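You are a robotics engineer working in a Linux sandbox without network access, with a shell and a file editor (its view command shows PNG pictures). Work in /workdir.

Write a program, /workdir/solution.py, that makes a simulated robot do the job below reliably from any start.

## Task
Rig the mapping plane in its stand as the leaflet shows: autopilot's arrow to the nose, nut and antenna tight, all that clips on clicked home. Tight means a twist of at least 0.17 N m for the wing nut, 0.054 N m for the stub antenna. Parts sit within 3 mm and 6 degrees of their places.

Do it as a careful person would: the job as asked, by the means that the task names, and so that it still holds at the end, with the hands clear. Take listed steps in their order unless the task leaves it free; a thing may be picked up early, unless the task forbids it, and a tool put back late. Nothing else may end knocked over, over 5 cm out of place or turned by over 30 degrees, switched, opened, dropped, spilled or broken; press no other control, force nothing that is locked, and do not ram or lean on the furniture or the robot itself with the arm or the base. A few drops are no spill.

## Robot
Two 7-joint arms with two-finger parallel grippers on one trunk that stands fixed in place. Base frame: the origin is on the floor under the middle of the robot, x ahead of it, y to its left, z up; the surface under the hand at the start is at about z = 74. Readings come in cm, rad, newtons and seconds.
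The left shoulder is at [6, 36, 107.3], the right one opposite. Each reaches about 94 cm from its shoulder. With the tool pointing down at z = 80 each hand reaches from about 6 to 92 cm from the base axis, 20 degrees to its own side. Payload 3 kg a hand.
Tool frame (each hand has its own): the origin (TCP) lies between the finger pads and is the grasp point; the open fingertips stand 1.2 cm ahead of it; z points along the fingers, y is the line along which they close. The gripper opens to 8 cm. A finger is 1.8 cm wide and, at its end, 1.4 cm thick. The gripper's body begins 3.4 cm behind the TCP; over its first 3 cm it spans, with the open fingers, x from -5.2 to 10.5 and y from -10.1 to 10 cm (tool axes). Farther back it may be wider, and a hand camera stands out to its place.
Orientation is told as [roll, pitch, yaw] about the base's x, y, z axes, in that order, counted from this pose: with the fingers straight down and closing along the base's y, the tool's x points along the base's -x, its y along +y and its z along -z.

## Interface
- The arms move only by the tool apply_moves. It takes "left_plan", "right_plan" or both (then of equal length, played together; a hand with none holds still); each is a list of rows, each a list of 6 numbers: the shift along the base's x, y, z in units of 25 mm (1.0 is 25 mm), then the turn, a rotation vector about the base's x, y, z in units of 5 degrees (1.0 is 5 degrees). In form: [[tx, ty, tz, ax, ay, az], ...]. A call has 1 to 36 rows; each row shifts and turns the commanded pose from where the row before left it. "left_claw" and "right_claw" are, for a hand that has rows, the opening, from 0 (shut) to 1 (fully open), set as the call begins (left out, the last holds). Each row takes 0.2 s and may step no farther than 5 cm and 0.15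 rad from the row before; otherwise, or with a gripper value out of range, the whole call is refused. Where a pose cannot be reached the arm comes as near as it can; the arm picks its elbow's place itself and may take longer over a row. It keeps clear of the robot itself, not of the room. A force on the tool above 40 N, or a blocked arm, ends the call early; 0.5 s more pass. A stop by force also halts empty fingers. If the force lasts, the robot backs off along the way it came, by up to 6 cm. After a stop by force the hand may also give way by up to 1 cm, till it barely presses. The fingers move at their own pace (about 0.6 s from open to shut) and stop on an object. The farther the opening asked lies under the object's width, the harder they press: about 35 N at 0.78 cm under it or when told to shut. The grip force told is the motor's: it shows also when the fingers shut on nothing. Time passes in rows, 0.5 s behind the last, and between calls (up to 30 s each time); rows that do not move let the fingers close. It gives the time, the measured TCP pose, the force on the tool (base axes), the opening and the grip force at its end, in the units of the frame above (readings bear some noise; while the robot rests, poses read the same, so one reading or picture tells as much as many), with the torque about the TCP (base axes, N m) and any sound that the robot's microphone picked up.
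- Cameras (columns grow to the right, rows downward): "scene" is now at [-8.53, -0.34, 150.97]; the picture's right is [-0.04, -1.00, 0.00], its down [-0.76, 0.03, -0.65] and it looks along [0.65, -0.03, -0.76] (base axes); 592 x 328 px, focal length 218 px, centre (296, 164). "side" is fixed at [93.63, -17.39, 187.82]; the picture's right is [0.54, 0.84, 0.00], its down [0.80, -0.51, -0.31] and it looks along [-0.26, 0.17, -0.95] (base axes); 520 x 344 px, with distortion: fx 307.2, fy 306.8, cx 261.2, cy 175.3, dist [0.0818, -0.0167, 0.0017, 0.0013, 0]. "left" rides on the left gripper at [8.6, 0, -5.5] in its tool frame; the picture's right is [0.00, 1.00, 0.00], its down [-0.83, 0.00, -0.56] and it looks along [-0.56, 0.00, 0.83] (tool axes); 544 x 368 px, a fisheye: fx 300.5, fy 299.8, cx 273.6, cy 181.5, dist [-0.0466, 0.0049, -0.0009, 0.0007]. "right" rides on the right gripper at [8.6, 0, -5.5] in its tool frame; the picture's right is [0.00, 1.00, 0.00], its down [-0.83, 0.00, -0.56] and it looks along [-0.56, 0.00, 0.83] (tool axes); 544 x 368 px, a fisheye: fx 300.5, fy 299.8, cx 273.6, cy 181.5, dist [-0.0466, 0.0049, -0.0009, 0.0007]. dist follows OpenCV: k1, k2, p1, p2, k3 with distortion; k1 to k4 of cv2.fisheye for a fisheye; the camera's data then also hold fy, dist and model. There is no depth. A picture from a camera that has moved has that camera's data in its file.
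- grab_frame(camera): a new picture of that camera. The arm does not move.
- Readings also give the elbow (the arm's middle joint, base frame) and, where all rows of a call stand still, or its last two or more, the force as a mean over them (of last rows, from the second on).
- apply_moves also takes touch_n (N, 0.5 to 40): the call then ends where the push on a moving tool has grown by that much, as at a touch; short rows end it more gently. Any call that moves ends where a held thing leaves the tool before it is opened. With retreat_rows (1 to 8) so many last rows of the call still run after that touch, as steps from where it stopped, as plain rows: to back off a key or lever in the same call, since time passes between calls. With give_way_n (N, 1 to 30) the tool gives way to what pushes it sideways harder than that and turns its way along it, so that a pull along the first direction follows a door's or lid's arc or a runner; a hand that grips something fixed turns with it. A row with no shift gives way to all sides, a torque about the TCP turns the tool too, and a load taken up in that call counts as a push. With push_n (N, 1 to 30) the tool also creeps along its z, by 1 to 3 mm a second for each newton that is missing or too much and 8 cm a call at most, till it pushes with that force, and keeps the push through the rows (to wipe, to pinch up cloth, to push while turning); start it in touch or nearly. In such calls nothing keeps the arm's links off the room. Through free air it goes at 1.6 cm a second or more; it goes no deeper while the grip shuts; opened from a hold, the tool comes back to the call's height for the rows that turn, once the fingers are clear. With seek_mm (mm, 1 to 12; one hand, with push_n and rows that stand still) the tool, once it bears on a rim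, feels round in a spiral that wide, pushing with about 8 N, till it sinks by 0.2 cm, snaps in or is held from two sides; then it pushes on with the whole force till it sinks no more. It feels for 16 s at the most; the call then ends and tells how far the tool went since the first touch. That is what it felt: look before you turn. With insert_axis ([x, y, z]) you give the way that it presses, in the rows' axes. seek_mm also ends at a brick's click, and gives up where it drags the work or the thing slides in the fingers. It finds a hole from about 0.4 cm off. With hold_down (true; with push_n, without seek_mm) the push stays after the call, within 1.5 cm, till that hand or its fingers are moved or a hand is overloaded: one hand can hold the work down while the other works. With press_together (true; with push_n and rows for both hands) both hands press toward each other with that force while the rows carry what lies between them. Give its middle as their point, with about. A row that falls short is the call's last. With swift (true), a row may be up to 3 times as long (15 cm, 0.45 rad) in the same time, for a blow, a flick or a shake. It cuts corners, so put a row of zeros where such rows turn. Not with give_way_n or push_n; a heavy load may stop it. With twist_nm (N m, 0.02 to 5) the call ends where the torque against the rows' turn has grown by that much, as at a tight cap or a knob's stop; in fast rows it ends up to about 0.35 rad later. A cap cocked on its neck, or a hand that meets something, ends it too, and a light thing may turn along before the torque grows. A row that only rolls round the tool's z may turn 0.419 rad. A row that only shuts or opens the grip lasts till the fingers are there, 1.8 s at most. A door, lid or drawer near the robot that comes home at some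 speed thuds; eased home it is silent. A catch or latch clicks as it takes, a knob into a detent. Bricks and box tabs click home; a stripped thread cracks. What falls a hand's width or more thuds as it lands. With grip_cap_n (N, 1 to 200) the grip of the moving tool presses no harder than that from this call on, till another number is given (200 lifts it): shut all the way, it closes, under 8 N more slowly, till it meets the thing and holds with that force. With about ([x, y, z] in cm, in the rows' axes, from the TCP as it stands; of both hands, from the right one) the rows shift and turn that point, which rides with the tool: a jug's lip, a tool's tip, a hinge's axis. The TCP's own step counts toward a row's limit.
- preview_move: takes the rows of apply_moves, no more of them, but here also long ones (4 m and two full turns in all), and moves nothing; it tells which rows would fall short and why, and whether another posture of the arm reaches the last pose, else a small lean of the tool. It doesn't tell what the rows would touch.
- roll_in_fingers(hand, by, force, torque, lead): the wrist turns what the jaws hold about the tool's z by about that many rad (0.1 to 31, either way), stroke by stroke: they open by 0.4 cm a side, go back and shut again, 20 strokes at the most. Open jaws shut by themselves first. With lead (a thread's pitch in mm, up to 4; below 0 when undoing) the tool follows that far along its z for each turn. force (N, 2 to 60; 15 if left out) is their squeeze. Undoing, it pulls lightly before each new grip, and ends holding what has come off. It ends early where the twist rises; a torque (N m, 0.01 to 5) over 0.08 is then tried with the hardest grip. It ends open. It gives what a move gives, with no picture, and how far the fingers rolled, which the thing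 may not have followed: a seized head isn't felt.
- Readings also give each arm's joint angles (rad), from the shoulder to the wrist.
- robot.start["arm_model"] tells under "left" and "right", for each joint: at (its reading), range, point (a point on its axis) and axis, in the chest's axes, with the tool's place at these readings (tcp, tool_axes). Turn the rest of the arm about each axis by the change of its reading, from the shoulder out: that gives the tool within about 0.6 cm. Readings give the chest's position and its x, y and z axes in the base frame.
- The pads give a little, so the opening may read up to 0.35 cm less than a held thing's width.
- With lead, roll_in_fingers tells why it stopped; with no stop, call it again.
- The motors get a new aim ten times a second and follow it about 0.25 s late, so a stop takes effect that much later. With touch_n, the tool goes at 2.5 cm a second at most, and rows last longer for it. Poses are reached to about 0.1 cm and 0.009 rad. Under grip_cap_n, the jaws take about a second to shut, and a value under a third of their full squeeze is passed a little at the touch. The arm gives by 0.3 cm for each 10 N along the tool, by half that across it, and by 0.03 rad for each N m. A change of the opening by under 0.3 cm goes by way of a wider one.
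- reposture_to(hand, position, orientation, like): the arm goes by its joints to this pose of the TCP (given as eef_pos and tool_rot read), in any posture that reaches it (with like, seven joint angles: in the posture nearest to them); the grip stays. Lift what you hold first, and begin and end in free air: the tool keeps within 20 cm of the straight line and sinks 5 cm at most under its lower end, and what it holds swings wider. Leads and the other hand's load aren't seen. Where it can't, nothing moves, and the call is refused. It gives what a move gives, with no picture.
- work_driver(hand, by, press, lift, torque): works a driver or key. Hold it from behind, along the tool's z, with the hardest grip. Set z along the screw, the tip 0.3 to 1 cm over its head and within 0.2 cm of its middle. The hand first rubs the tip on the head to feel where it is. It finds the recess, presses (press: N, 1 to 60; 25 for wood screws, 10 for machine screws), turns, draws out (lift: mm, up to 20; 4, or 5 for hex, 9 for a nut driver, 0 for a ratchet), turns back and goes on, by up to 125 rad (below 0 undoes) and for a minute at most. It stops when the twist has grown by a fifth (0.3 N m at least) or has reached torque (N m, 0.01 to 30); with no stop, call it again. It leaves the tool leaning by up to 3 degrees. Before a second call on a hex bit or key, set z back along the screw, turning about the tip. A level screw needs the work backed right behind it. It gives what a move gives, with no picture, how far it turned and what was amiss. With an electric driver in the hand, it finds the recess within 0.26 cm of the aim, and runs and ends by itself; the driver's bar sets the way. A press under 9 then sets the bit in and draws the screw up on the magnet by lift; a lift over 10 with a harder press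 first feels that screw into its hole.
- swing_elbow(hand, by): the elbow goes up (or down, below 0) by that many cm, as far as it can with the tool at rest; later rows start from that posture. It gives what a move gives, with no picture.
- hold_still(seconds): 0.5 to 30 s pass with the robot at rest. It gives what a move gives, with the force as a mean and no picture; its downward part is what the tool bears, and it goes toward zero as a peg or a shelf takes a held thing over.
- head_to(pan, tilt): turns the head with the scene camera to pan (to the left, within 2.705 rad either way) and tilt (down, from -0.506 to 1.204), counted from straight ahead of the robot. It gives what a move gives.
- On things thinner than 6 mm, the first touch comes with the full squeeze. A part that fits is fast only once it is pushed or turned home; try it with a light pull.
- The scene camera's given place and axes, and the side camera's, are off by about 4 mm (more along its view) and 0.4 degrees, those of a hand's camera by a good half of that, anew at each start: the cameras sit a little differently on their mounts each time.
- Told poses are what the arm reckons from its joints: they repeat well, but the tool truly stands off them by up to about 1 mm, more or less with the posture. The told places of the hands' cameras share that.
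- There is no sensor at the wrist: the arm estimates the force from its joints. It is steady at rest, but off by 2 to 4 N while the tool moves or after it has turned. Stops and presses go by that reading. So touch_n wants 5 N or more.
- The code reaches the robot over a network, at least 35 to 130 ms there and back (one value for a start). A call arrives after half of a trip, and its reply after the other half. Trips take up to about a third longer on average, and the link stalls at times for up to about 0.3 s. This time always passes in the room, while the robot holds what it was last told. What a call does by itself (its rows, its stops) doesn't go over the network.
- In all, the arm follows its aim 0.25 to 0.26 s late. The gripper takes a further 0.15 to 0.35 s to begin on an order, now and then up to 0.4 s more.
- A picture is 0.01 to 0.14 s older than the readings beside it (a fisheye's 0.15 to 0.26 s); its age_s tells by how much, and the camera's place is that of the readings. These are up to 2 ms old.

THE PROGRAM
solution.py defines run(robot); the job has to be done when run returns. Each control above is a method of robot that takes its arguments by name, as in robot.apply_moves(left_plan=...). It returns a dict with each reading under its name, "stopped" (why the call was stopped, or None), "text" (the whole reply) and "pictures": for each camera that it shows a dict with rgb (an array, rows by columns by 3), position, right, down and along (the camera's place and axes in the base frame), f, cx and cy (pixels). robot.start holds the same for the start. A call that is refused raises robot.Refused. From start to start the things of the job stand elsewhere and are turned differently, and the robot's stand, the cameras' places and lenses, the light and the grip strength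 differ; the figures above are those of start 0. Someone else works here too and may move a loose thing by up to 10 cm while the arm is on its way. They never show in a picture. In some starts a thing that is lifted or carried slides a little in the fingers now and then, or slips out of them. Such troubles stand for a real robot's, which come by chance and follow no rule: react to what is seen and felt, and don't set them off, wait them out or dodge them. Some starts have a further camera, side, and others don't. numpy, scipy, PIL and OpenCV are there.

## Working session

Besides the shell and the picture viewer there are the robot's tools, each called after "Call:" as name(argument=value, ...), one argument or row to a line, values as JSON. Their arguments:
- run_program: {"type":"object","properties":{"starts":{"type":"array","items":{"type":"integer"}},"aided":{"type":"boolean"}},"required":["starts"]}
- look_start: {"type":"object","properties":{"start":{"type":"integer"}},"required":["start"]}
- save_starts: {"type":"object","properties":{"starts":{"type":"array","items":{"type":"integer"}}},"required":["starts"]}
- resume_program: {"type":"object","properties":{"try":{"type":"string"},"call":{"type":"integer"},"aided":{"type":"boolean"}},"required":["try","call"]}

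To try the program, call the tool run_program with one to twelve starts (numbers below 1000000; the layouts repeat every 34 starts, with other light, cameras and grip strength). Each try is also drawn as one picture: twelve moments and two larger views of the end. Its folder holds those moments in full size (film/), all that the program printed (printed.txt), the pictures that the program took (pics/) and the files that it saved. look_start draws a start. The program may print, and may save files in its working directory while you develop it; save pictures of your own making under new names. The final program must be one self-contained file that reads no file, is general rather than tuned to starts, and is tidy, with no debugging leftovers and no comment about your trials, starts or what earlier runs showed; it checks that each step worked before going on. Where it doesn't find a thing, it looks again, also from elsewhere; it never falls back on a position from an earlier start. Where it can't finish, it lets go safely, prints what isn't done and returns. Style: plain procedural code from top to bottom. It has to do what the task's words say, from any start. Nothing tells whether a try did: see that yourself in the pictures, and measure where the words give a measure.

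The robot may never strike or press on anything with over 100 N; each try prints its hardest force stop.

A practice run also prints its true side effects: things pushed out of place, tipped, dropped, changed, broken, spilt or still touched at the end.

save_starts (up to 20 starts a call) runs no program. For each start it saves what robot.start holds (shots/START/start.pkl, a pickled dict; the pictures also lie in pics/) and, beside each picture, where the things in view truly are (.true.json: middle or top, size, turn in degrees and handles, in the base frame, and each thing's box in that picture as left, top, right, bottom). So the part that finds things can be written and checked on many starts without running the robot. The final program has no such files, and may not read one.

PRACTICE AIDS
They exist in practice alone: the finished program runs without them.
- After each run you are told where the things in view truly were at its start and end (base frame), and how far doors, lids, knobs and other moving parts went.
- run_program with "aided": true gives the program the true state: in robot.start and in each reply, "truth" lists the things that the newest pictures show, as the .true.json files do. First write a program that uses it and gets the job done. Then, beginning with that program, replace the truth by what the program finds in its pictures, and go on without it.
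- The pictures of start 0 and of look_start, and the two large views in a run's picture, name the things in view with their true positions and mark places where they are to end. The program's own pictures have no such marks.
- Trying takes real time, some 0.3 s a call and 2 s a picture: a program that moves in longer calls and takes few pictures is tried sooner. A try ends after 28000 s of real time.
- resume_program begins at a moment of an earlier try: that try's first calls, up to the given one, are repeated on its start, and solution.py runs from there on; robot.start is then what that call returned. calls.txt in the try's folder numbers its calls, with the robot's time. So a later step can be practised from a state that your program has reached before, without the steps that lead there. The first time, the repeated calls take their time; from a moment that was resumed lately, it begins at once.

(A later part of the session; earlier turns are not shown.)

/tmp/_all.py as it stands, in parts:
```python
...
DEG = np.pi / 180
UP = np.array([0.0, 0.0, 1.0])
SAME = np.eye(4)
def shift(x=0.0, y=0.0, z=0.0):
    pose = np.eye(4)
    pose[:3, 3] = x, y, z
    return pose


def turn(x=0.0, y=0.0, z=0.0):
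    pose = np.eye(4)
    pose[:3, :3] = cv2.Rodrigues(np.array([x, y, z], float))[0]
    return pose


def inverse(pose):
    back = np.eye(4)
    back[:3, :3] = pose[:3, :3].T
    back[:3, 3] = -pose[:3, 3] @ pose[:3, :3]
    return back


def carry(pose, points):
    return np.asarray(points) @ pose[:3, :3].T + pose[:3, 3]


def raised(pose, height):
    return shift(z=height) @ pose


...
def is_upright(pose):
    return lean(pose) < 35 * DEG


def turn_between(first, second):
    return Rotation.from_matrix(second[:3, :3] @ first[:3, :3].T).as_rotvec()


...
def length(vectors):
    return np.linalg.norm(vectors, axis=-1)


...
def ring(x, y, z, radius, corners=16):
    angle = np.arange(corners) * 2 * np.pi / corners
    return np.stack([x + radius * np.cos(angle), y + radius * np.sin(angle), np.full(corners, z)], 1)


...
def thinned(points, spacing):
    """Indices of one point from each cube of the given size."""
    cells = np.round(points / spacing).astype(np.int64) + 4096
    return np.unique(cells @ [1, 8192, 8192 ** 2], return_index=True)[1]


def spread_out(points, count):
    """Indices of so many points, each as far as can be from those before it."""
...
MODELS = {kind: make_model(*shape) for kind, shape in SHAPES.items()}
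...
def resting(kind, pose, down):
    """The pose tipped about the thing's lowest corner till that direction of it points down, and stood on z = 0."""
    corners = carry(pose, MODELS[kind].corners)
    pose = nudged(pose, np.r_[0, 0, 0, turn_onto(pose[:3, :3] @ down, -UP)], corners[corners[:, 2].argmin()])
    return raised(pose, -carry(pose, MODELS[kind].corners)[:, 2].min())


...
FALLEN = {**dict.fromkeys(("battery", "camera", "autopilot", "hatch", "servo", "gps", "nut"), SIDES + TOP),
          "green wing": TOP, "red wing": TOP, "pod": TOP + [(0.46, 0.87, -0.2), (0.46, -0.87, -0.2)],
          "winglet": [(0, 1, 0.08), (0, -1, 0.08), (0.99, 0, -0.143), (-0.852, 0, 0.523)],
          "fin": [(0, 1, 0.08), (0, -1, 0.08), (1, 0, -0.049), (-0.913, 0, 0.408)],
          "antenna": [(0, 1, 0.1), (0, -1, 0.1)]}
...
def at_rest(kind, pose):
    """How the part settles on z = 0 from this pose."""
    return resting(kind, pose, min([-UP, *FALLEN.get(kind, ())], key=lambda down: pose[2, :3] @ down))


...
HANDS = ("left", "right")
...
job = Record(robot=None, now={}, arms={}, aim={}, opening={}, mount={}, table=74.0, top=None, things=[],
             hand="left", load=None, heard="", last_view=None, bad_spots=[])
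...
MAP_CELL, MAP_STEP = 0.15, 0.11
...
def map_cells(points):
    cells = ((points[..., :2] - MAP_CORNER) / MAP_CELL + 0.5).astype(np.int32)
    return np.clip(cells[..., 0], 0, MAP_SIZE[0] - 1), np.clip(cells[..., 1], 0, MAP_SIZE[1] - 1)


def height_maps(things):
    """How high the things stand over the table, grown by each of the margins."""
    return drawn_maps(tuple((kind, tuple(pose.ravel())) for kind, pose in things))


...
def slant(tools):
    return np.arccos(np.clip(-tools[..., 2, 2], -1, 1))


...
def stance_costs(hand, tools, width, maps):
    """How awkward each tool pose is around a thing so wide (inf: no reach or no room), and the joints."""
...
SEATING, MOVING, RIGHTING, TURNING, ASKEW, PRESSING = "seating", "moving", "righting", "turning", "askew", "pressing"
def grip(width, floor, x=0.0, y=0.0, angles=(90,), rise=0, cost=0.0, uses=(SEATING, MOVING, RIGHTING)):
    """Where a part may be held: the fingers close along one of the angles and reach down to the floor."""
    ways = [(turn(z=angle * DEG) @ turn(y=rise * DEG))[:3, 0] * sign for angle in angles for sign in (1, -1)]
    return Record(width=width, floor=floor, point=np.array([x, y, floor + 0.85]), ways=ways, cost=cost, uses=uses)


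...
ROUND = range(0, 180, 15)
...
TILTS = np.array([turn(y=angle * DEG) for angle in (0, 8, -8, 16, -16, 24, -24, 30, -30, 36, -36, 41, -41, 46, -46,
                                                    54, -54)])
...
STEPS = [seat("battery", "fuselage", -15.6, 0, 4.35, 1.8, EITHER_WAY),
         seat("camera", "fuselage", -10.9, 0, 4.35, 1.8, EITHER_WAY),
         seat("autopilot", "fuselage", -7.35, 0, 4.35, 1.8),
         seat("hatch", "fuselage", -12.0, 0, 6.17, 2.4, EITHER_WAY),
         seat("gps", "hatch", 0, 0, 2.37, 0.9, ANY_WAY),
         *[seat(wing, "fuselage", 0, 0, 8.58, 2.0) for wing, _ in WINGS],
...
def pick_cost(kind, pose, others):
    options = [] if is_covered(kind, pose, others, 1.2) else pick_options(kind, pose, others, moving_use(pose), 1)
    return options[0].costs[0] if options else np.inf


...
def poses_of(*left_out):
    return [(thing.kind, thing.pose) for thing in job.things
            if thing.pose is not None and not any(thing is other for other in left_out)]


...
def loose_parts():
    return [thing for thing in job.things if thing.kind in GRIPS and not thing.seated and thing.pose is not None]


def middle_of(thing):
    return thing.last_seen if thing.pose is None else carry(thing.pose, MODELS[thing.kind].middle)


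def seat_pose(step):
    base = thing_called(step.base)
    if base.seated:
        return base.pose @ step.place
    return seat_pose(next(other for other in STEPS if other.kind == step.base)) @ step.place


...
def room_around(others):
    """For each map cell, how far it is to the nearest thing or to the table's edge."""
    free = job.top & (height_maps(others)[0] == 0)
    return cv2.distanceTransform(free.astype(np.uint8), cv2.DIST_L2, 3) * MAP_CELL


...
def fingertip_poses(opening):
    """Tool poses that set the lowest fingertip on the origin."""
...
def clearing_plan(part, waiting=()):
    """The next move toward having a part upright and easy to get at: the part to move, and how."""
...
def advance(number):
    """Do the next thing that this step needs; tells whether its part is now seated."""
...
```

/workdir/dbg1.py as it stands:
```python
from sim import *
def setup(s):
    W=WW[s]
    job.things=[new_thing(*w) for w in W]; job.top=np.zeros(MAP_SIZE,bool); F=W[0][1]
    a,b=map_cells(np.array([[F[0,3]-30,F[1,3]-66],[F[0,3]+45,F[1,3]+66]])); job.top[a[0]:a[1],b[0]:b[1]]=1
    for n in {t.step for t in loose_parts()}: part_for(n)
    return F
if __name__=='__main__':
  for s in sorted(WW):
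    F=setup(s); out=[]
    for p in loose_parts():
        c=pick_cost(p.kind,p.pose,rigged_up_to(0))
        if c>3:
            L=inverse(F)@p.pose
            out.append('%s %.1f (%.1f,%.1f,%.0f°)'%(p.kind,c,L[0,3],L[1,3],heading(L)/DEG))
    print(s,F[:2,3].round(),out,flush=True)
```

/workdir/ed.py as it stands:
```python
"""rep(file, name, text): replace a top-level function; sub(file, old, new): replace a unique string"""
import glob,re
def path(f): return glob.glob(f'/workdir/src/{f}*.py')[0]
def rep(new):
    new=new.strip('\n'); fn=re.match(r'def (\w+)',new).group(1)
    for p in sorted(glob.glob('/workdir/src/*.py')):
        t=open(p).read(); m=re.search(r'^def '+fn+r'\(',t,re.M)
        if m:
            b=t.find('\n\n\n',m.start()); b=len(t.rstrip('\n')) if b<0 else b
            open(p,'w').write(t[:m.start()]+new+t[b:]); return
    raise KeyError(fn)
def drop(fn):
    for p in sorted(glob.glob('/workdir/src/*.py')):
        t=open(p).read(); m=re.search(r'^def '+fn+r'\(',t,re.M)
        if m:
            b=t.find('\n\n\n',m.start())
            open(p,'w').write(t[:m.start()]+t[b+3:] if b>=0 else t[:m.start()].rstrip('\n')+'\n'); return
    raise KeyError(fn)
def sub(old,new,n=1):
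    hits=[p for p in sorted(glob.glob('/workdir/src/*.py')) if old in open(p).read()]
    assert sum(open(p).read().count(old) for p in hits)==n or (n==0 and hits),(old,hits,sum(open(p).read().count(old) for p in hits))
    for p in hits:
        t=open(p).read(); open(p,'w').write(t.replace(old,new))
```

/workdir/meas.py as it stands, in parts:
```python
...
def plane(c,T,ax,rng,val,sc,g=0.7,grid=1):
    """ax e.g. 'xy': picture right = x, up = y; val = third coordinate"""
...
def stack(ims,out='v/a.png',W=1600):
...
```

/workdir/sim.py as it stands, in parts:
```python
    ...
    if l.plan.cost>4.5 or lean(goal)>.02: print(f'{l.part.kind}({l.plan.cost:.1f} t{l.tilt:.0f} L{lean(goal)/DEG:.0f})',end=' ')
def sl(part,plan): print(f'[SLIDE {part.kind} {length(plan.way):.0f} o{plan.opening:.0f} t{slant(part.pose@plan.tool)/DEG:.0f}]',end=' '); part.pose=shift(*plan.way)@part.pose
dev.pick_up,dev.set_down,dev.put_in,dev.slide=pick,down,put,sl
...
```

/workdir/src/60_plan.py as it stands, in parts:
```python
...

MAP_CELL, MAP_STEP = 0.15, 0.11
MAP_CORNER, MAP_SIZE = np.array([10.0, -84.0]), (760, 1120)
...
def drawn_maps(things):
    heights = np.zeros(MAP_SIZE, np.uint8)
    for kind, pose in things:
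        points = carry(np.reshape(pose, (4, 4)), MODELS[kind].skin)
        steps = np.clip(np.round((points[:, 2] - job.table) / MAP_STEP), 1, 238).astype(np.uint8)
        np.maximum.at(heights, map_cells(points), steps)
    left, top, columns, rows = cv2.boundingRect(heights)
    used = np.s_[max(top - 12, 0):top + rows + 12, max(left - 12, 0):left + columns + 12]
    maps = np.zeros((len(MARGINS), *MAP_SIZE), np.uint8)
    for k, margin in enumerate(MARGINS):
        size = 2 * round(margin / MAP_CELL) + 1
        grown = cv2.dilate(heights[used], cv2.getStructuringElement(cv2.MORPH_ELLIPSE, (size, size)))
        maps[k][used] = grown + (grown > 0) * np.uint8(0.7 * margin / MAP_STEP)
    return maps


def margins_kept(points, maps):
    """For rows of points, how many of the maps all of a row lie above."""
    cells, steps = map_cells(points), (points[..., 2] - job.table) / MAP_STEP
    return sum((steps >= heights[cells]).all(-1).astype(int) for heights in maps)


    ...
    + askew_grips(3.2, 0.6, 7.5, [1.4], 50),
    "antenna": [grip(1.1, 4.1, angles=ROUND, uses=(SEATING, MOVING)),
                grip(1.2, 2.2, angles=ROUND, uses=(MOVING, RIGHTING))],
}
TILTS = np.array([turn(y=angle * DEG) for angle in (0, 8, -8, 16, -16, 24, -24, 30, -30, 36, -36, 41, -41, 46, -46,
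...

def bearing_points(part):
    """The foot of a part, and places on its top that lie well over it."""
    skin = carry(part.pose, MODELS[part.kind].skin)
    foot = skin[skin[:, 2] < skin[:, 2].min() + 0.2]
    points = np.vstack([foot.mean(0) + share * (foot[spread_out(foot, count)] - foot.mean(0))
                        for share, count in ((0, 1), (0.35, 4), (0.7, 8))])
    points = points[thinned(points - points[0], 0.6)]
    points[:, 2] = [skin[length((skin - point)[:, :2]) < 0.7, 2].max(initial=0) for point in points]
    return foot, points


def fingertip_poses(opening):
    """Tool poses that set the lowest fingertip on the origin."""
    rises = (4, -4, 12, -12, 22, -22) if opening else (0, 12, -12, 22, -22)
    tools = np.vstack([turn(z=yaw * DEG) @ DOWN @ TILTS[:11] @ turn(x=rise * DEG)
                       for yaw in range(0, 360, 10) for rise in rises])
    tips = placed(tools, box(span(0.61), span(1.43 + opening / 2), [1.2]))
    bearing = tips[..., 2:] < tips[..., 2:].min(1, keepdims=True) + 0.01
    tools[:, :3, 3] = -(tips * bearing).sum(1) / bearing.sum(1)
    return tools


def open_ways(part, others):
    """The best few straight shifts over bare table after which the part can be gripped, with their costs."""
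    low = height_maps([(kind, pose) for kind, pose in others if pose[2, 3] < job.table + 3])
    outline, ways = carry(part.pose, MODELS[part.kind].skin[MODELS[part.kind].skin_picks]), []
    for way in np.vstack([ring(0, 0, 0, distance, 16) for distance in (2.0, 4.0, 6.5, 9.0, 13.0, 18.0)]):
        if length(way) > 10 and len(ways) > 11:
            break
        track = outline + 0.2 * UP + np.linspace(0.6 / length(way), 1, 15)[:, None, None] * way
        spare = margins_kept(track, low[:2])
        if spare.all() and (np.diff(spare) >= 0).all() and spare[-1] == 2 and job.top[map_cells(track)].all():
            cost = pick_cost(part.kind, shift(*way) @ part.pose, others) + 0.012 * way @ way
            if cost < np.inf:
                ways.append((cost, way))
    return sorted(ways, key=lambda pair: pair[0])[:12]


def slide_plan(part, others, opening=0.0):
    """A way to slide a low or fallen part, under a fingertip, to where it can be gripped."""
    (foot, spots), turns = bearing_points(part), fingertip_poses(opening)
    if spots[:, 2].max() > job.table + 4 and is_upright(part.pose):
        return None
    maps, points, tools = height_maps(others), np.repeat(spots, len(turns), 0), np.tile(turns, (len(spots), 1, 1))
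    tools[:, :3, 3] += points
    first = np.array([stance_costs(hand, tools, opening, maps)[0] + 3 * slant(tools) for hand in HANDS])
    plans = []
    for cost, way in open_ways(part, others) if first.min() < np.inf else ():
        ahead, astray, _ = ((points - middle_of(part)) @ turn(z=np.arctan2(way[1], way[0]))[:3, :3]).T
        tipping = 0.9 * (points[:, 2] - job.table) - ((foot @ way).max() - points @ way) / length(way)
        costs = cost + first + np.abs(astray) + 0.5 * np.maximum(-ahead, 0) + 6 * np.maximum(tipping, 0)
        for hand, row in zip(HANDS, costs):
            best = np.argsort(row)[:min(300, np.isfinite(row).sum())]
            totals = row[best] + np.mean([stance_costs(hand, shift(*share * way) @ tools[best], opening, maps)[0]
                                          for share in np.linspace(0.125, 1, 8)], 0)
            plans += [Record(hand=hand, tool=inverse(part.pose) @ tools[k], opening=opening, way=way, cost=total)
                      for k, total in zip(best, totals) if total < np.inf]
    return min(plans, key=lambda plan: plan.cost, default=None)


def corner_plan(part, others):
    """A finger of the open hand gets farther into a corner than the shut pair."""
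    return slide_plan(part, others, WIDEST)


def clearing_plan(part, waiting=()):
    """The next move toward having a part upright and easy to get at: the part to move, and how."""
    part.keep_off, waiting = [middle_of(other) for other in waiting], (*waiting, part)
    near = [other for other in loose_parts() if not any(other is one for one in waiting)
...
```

```bash
cd /workdir && cat > t7.py <<'E'
from sim import *
from dbg1 import setup
import io,contextlib
kinds=[k for k in FALLEN if not k.endswith('wing')]+['clamp','clamp','clamp','tailplane','tailplane','nut','fin','winglet','winglet','servo','pod']
def case(i):
    rng=np.random.default_rng(i); kind=kinds[rng.integers(len(kinds))]
    while True:
        s=rng.choice(sorted(WW)); F=setup(s)
        ps=[t for t in loose_parts() if t.kind==kind]
        if ps: break
    p=ps[rng.integers(len(ps))]; n=p.step
    for t in loose_parts():
        if t.step<n: t.pose=seat_pose(STEPS[t.step]); t.seated=True
        t.staged=True
    job.things=[t for t in job.things if t.seated or t is p or n<5 or abs((middle_of(t)-F[:3,3])[1])>30]
    downs=[-UP]*(kind not in ('fin','winglet','antenna'))+FALLEN.get(kind,[]); down=downs[rng.integers(len(downs))]
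    room=room_around([(k,q) for k,q in poses_of(p) if q[2,3]<job.table+3]); seat=carry(seat_pose(STEPS[n]),MODELS[kind].middle)
    for _ in range(1000):
        c=seat+[rng.uniform(-14,14),rng.uniform(-14,14),0]
        pose=raised(turn(z=rng.random()*6.3)@resting(kind,SAME,down),job.table); pose=shift(*(c-carry(pose,MODELS[kind].middle))[:2])@pose
        if room[map_cells(carry(pose,MODELS[kind].skin))].min()>0.1: break
    p.pose=pose
    return p,n,F,down
if __name__=='__main__':
  bad=[]
  for i in eval(sys.argv[1]):
    p,n,F,down=case(i); t=time.time(); o=io.StringIO(); ok=False; m=(middle_of(p)-F[:3,3])[:2].round()
    with contextlib.redirect_stdout(o):
      try:
        for k in range(7):
            if advance(n): ok=True; break
        else: print('!!LOOP',end=' ')
      except Trouble as e: print('!!FAIL',end=' ')
    if not ok: bad.append(i)
    print(i,'x0=%.0f'%F[0,3],p.kind,np.round(down,1),m,o.getvalue()[:110],'%.0fs'%(time.time()-t),'' if ok else 'BAD',flush=True)
  print('bad',len(bad),bad)
E
(python t7.py "range(0,60)" > /tmp/b0.txt 2>&1 &) ; python t7.py "range(60,120)" > /tmp/b1.txt 2>&1; sleep 20; cat /tmp/b0.txt /tmp/b1.txt | grep -iE "bad|Error" | cut -c1-130
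```

```text
1 x0=71 antenna [ 0.  -1.   0.1] [6. 9.] !!FAIL  0s BAD
5 x0=70 tailplane [-0. -0. -1.] [ 11. -10.] !!FAIL  2s BAD
6 x0=70 fin [ 1.  0. -0.] [20.  5.] !!FAIL  1s BAD
8 x0=61 tailplane [-0. -0. -1.] [ 15. -10.] !!FAIL  3s BAD
32 x0=51 winglet [ 1.   0.  -0.1] [-4. 22.] !!FAIL  0s BAD
39 x0=71 pod [ 0.5  0.9 -0.2] [10. 14.] !!FAIL  4s BAD
41 x0=61 tailplane [-0. -0. -1.] [16. -8.] !!FAIL  3s BAD
bad 7 [1, 5, 6, 8, 32, 39, 41]
62 x0=71 fin [ 1.  0. -0.] [14.  9.] !!FAIL  3s BAD
63 x0=61 antenna [ 0.  -1.   0.1] [ 5. 14.] !!FAIL  1s BAD
67 x0=55 fin [ 1.  0. -0.] [ 5. 12.] !!FAIL  0s BAD
74 x0=61 servo [ 0 -1  0] [  4. -12.] !!FAIL  0s BAD
75 x0=65 tailplane [-0. -0. -1.] [ 6. 14.] !!FAIL  1s BAD
78 x0=55 nut [0 1 0] [-7.  6.] !!FAIL  0s BAD
85 x0=61 tailplane [-0. -0. -1.] [ 11. -13.] !!FAIL  3s BAD
95 x0=70 fin [0.  1.  0.1] [16. -9.] !!FAIL  1s BAD
bad 8 [62, 63, 67, 74, 75, 78, 85, 95]
```

```bash
cd /workdir && python - <<'E'
from ed import *
sub('''def margins_kept(points, maps):
    """For rows of points, how many of the maps all of a row lie above."""
    cells, steps = map_cells(points), (points[..., 2] - job.table) / MAP_STEP
    return sum((steps >= heights[cells]).all(-1).astype(int) for heights in maps)
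''','''def gap_maps(things):
    """The height maps, each with the floor and the roof of the gap under the plane."""
    aloft = [carry(pose, MODELS[kind].corners)[:, 2].min() > job.table + 2.5 for kind, pose in things]
    mirror = shift(z=2 * job.table + MAP_TOP * MAP_STEP) @ np.diag([1, 1, -1, 1])
    floors = height_maps([thing for thing, high in zip(things, aloft) if not high])
    roofs = MAP_TOP - height_maps([(kind, mirror @ pose) for kind, pose in itertools.compress(things, aloft)])
    return np.stack([height_maps(things), floors, roofs], 1)


def margins_kept(points, maps):
    """For rows of points, how many of the maps all of a row lie above, or in the gap of."""
    cells, steps = map_cells(points), (points[..., 2] - job.table) / MAP_STEP
    if maps.ndim == 3:
        return sum((steps >= heights[cells]).all(-1).astype(int) for heights in maps)
    return sum(((steps >= heights[cells]) | (steps >= floor[cells]) & (steps < roof[cells])).all(-1).astype(int)
               for heights, floor, roof in maps)
''')
sub("MAP_CELL, MAP_STEP = 0.15, 0.11","MAP_CELL, MAP_STEP, MAP_TOP = 0.15, 0.11, 238")
sub("MAP_STEP), 1, 238)","MAP_STEP), 1, MAP_TOP)")
sub('''    "antenna": [grip(1.1, 4.1, angles=ROUND, uses=(SEATING, MOVING)),
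''','''    "antenna": [grip(1.1, 4.1, angles=ROUND, uses=(SEATING, MOVING)),
                grip(0.95, 4.9, angles=ROUND, cost=1.0, uses=[MOVING]),
''')
rep('''
def bearing_points(part):
    """The foot of a part, and places on its top that lie over it."""
    skin, rest = carry(part.pose, MODELS[part.kind].skin), at_rest(part.kind, part.pose)
    heights = (carry(rest, MODELS[part.kind].skin) if length(turn_between(part.pose, rest)) < 20 * DEG else skin)[:, 2]
    foot = skin[heights < heights.min() + 0.2]
    points = np.vstack([foot.mean(0) + share * (foot[spread_out(foot, count)] - foot.mean(0))
                        for share, count in ((0, 1), (0.35, 4), (0.7, 8), (0.87, 4))])
    points = points[thinned(points - points[0], 0.6)]
    points[:, 2] = [skin[length((skin - point)[:, :2]) < 0.7, 2].max(initial=0) for point in points]
    return foot, points
''')
sub("DOWN @ TILTS[:11] @ turn(x=rise * DEG)","DOWN @ TILTS[:15] @ turn(x=rise * DEG)")
rep('''
def open_ways(part, others):
    """The best few straight shifts over bare table after which the part can be gripped, with their costs."""
    outline, ways = carry(part.pose, MODELS[part.kind].skin[MODELS[part.kind].skin_picks]), []
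    gaps = gap_maps(others)[:2]
    for way in np.vstack([ring(0, 0, 0, distance, 16) for distance in (2.0, 4.0, 6.5, 9.0, 13.0, 18.0, 24.0)]):
        if length(way) > 10 and len(ways) > 11:
            break
        track = outline + 0.2 * UP + np.linspace(0.6 / length(way), 1, 15)[:, None, None] * way
        spare = margins_kept(track, gaps)
        if spare.all() and (np.diff(spare) >= 0).all() and spare[-1] == 2 and job.top[map_cells(track)].all():
            cost = pick_cost(part.kind, shift(*way) @ part.pose, others) + 0.012 * way @ way
            if cost < np.inf:
                ways.append((cost, way))
    return sorted(ways, key=lambda pair: pair[0])[:12]
''')
rep('''
def slide_plan(part, others, opening=0.0):
    """A way to slide a low or fallen part, under a fingertip, to where it can be gripped.

    Where the plane is in the way from above, the hand comes down at the far end and reaches in under it.
    """
    (foot, spots), turns = bearing_points(part), fingertip_poses(opening)
    if spots[:, 2].max() > job.table + 4 and is_upright(part.pose):
        return None
    points, tools = np.repeat(spots, len(turns), 0), np.tile(turns, (len(spots), 1, 1))
    tools[:, :3, 3] += points
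    tops, gaps, plans = height_maps(others), gap_maps(others), []
    first = np.array([stance_costs(hand, tools, opening, gaps)[0] + 3 * slant(tools) for hand in HANDS])
    for cost, way in open_ways(part, others) if first.min() < np.inf else ():
        ahead, astray, _ = ((points - middle_of(part)) @ turn(z=np.arctan2(way[1], way[0]))[:3, :3]).T
        tipping = 0.9 * (points[:, 2] - job.table) - ((foot @ way).max() - points @ way) / length(way)
        costs = cost + first + np.abs(astray) + 0.5 * np.maximum(-ahead, 0) + 6 * np.maximum(tipping, 0)
        for hand, row in zip(HANDS, costs):
            best = np.argsort(row)[:min(300, np.isfinite(row).sum())]

            def costs_at(share, maps, lift=0.0):
                return stance_costs(hand, shift(*share * way + lift * UP) @ tools[best], opening, maps)[0]

            roofed = np.isinf(costs_at(0, tops))
            totals = (row[best] + np.mean([costs_at(k / 8, gaps if k < 8 else tops) for k in range(1, 9)], 0)
                      + np.where(roofed, 3 + costs_at(0, gaps, 0.5), 0))
            plans += [Record(hand=hand, tool=inverse(part.pose) @ tools[k], opening=opening, way=way, entry=under * way,
                             cost=total) for k, under, total in zip(best, roofed, totals) if total < np.inf]
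    return min(plans, key=lambda plan: plan.cost, default=None)
''')
E
sed -i "s/o{plan.opening:.0f} t/o{plan.opening:.0f} {\"UNDER\"*bool(plan.entry.any())} t/" sim.py
(python t7.py "[1, 5, 6, 8, 32, 39, 41]" > /tmp/b0.txt 2>&1 &) ; python t7.py "[62, 63, 67, 74, 75, 78, 85, 95]" > /tmp/b1.txt 2>&1; sleep 10; cat /tmp/b0.txt /tmp/b1.txt | cut -c1-150
```

```text
1 x0=71 antenna [ 0.  -1.   0.1] [6. 9.] !!FAIL  1s BAD
5 x0=70 tailplane [-0. -0. -1.] [ 11. -10.] [SLIDE tailplane 24 o8  t4] [tailplane t0] tailplane(19.5 t41 L9)  32s 
6 x0=70 fin [ 1.  0. -0.] [20.  5.] !!FAIL  2s BAD
8 x0=61 tailplane [-0. -0. -1.] [ 15. -10.] [SLIDE tailplane 24 o0  t0]  4s 
62 x0=71 fin [ 1.  0. -0.] [14.  9.] [SLIDE fin 24 o0  t37] [fin t8]  6s 
63 x0=61 antenna [ 0.  -1.   0.1] [ 5. 14.] [SLIDE antenna 24 o0 UNDER t41] [antenna t30]  3s 
67 x0=55 fin [ 1.  0. -0.] [ 5. 12.] [SLIDE fin 13 o0 UNDER t41] fin(6.5 t46 L0)  5s 
74 x0=61 servo [ 0 -1  0] [  4. -12.] [SLIDE servo 18 o0 UNDER t41] [servo t16] [servo t30]  3s 
75 x0=65 tailplane [-0. -0. -1.] [ 6. 14.] !!FAIL  5s BAD
78 x0=55 nut [0 1 0] [-7.  6.] !!FAIL  0s BAD
85 x0=61 tailplane [-0. -0. -1.] [ 11. -13.] [SLIDE tailplane 24 o0  t8]  5s 
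95 x0=70 fin [0.  1.  0.1] [16. -9.] [SLIDE fin 24 o8  t9] [fin t0] [fin t30]  5s 
bad 2 [75, 78]
```

```bash
cd /workdir && cat /tmp/b0.txt | tail -4; cat > t8.py <<'E'
from t7 import *
def real(s,kind,xy,yaw,z=0,tilt=(0,0,0)):
    F=setup(s); ps=[t for t in loose_parts() if t.kind==kind]; p=ps[0]; n=p.step
    for t in loose_parts():
        if t.step<n: t.pose=seat_pose(STEPS[t.step]); t.seated=True
    job.things=[t for t in job.things if t.seated or t is p or abs((middle_of(t)-F[:3,3])[1])>30]
    q=turn(*np.radians(tilt))@turn(z=(yaw+90)*DEG); q=raised(q,job.table-carry(q,MODELS[kind].corners)[:,2].min()+z)
    p.pose=shift(*(F[:2,3]+xy-carry(q,MODELS[kind].middle)[:2]))@q
    return p,n,F,0
R={'a':(27,'clamp',(6.1,-9.5),119),'b':(4,'tailplane',(9.6,-8.8),-102,0.1,(2.4,0,0)),'c':(7,'nut',(-6.1,4.6),0,0.1,(-20,0,0))}
if __name__=='__main__':
 for i in sys.argv[1:]:
    p,n,F,down=real(*R[i]) if i in R else case(int(i)); others=poses_of(p); foot,spots=bearing_points(p); out=[]
    for opening in (0,8.):
        turns=fingertip_poses(opening); points, tools = np.repeat(spots, len(turns), 0), np.tile(turns, (len(spots), 1, 1)); tools[:, :3, 3] += points
        out.append([int(np.isfinite(stance_costs(h,tools,opening,gap_maps(others))[0]).sum()) for h in HANDS])
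    r=clearing_plan(p)
    print(i,p.kind,(middle_of(p)-F[:3,3]).round(1),'stances',out,'ways',[w[:2].round().tolist() for c,w in open_ways(p,others)],r and (r[1].way,r[1].entry,r[1].opening,r[1].cost,slant(p.pose@r[1].tool)/DEG))
E
python t8.py 1 6 75 78 32 39 a b c 63 74
```

```text
6 x0=70 fin [ 1.  0. -0.] [20.  5.] !!FAIL  2s BAD
8 x0=61 tailplane [-0. -0. -1.] [ 15. -10.] [SLIDE tailplane 24 o0  t0]  4s 
32 x0=51 winglet [ 1.   0.  -0.1] [-4. 22.] [SLIDE winglet 13 o0 UNDER t46] [winglet t24] L82 s24 [winglet t30]  8s 
39 x0=71 pod [ 0.5  0.9 -0.2] [10. 14.] [SLIDE pod 24 o0  t0] [pod t38] L35 s40  5s 
1 antenna [5.6 9.2 0.7] stances [[0, 0], [0, 0]] ways [[9.0, 22.0], [0.0, 24.0]] None
6 fin [20.   4.9  2.3] stances [[0, 0], [0, 0]] ways [[0.0, 24.0]] None
75 tailplane [ 5.9 13.6  0.5] stances [[153, 0], [209, 0]] ways [[9.0, 9.0], [13.0, 13.0], [9.0, 22.0]] None
78 nut [-7.1  6.   1.2] stances [[0, 0], [0, 0]] ways [[-3.0, 8.0], [-5.0, 12.0], [-6.0, 6.0], [-9.0, 9.0], [-2.0, 6.0], [0.0, 6.0], [0.0, 9.0], [0.0, 13.0], [-12.0, 5.0], [-7.0, 17.0], [-13.0, 13.0], [0.0, 18.0]] None
32 winglet [-3.7 21.6  1.9] stances [[91, 182], [109, 101]] ways [[-13.0, 0.0], [-5.0, 12.0], [-12.0, 5.0], [-17.0, -7.0], [-18.0, 0.0], [-7.0, 17.0], [-9.0, 9.0], [-13.0, 13.0], [-17.0, 7.0], [-24.0, 0.0], [-9.0, 22.0], [-17.0, 17.0]] (array([-4.975, 12.01 ,  0.   ]), array([-4.975, 12.01 ,  0.   ]), 0.0, np.float64(16.573482805676413), np.float64(45.592686160132104))
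39 pod [10.  13.8  2.6] stances [[455, 0], [1118, 0]] ways [[0.0, 24.0]] (array([ 0., 24.,  0.]), array([0., 0., 0.]), 0.0, np.float64(9.197978368084568), np.float64(0.0))
a clamp [ 6.1 -9.5  0.3] stances [[0, 0], [0, 1]] ways [[12.0, -5.0], [13.0, -13.0], [-0.0, -24.0]] (array([ -0., -24.,   0.]), array([ -0., -24.,   0.]), 8.0, np.float64(19.578444001384778), np.float64(8.938448123563312))
b tailplane [ 9.6 -8.8  0.9] stances [[0, 851], [20, 2380]] ways [[9.0, -9.0], [7.0, -17.0], [9.0, -22.0]] (array([  6.888, -16.63 ,   0.   ]), array([ 0., -0.,  0.]), 0.0, np.float64(5.304811670907943), np.float64(0.0))
c nut [-6.1  4.6  1.1] stances [[0, 0], [0, 0]] ways [[-3.0, 8.0], [-12.0, 5.0], [-6.0, 6.0], [-8.0, 3.0], [-9.0, 9.0], [-5.0, 12.0], [-2.0, 6.0], [-17.0, 7.0], [-13.0, 13.0], [-7.0, 17.0], [0.0, 18.0], [0.0, 24.0]] None
63 antenna [ 5.4 13.7  0.7] stances [[70, 0], [390, 0]] ways [[8.0, 3.0], [13.0, 0.0], [12.0, 5.0], [7.0, 17.0], [13.0, 13.0], [9.0, 22.0], [17.0, 17.0], [0.0, 24.0]] (array([ 0., 24.,  0.]), array([ 0., 24.,  0.]), 0.0, np.float64(15.786947778056435), np.float64(41.40030968145904))
74 servo [  4.2 -11.7   0.7] stances [[0, 94], [0, 316]] ways [[12.0, -5.0], [13.0, 0.0], [12.0, 5.0], [13.0, -13.0], [7.0, -17.0], [-0.0, -24.0], [9.0, -22.0]] (array([  6.888, -16.63 ,   0.   ]), array([  6.888, -16.63 ,   0.   ]), 0.0, np.float64(12.032337148652582), np.float64(41.40030968145903))
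```

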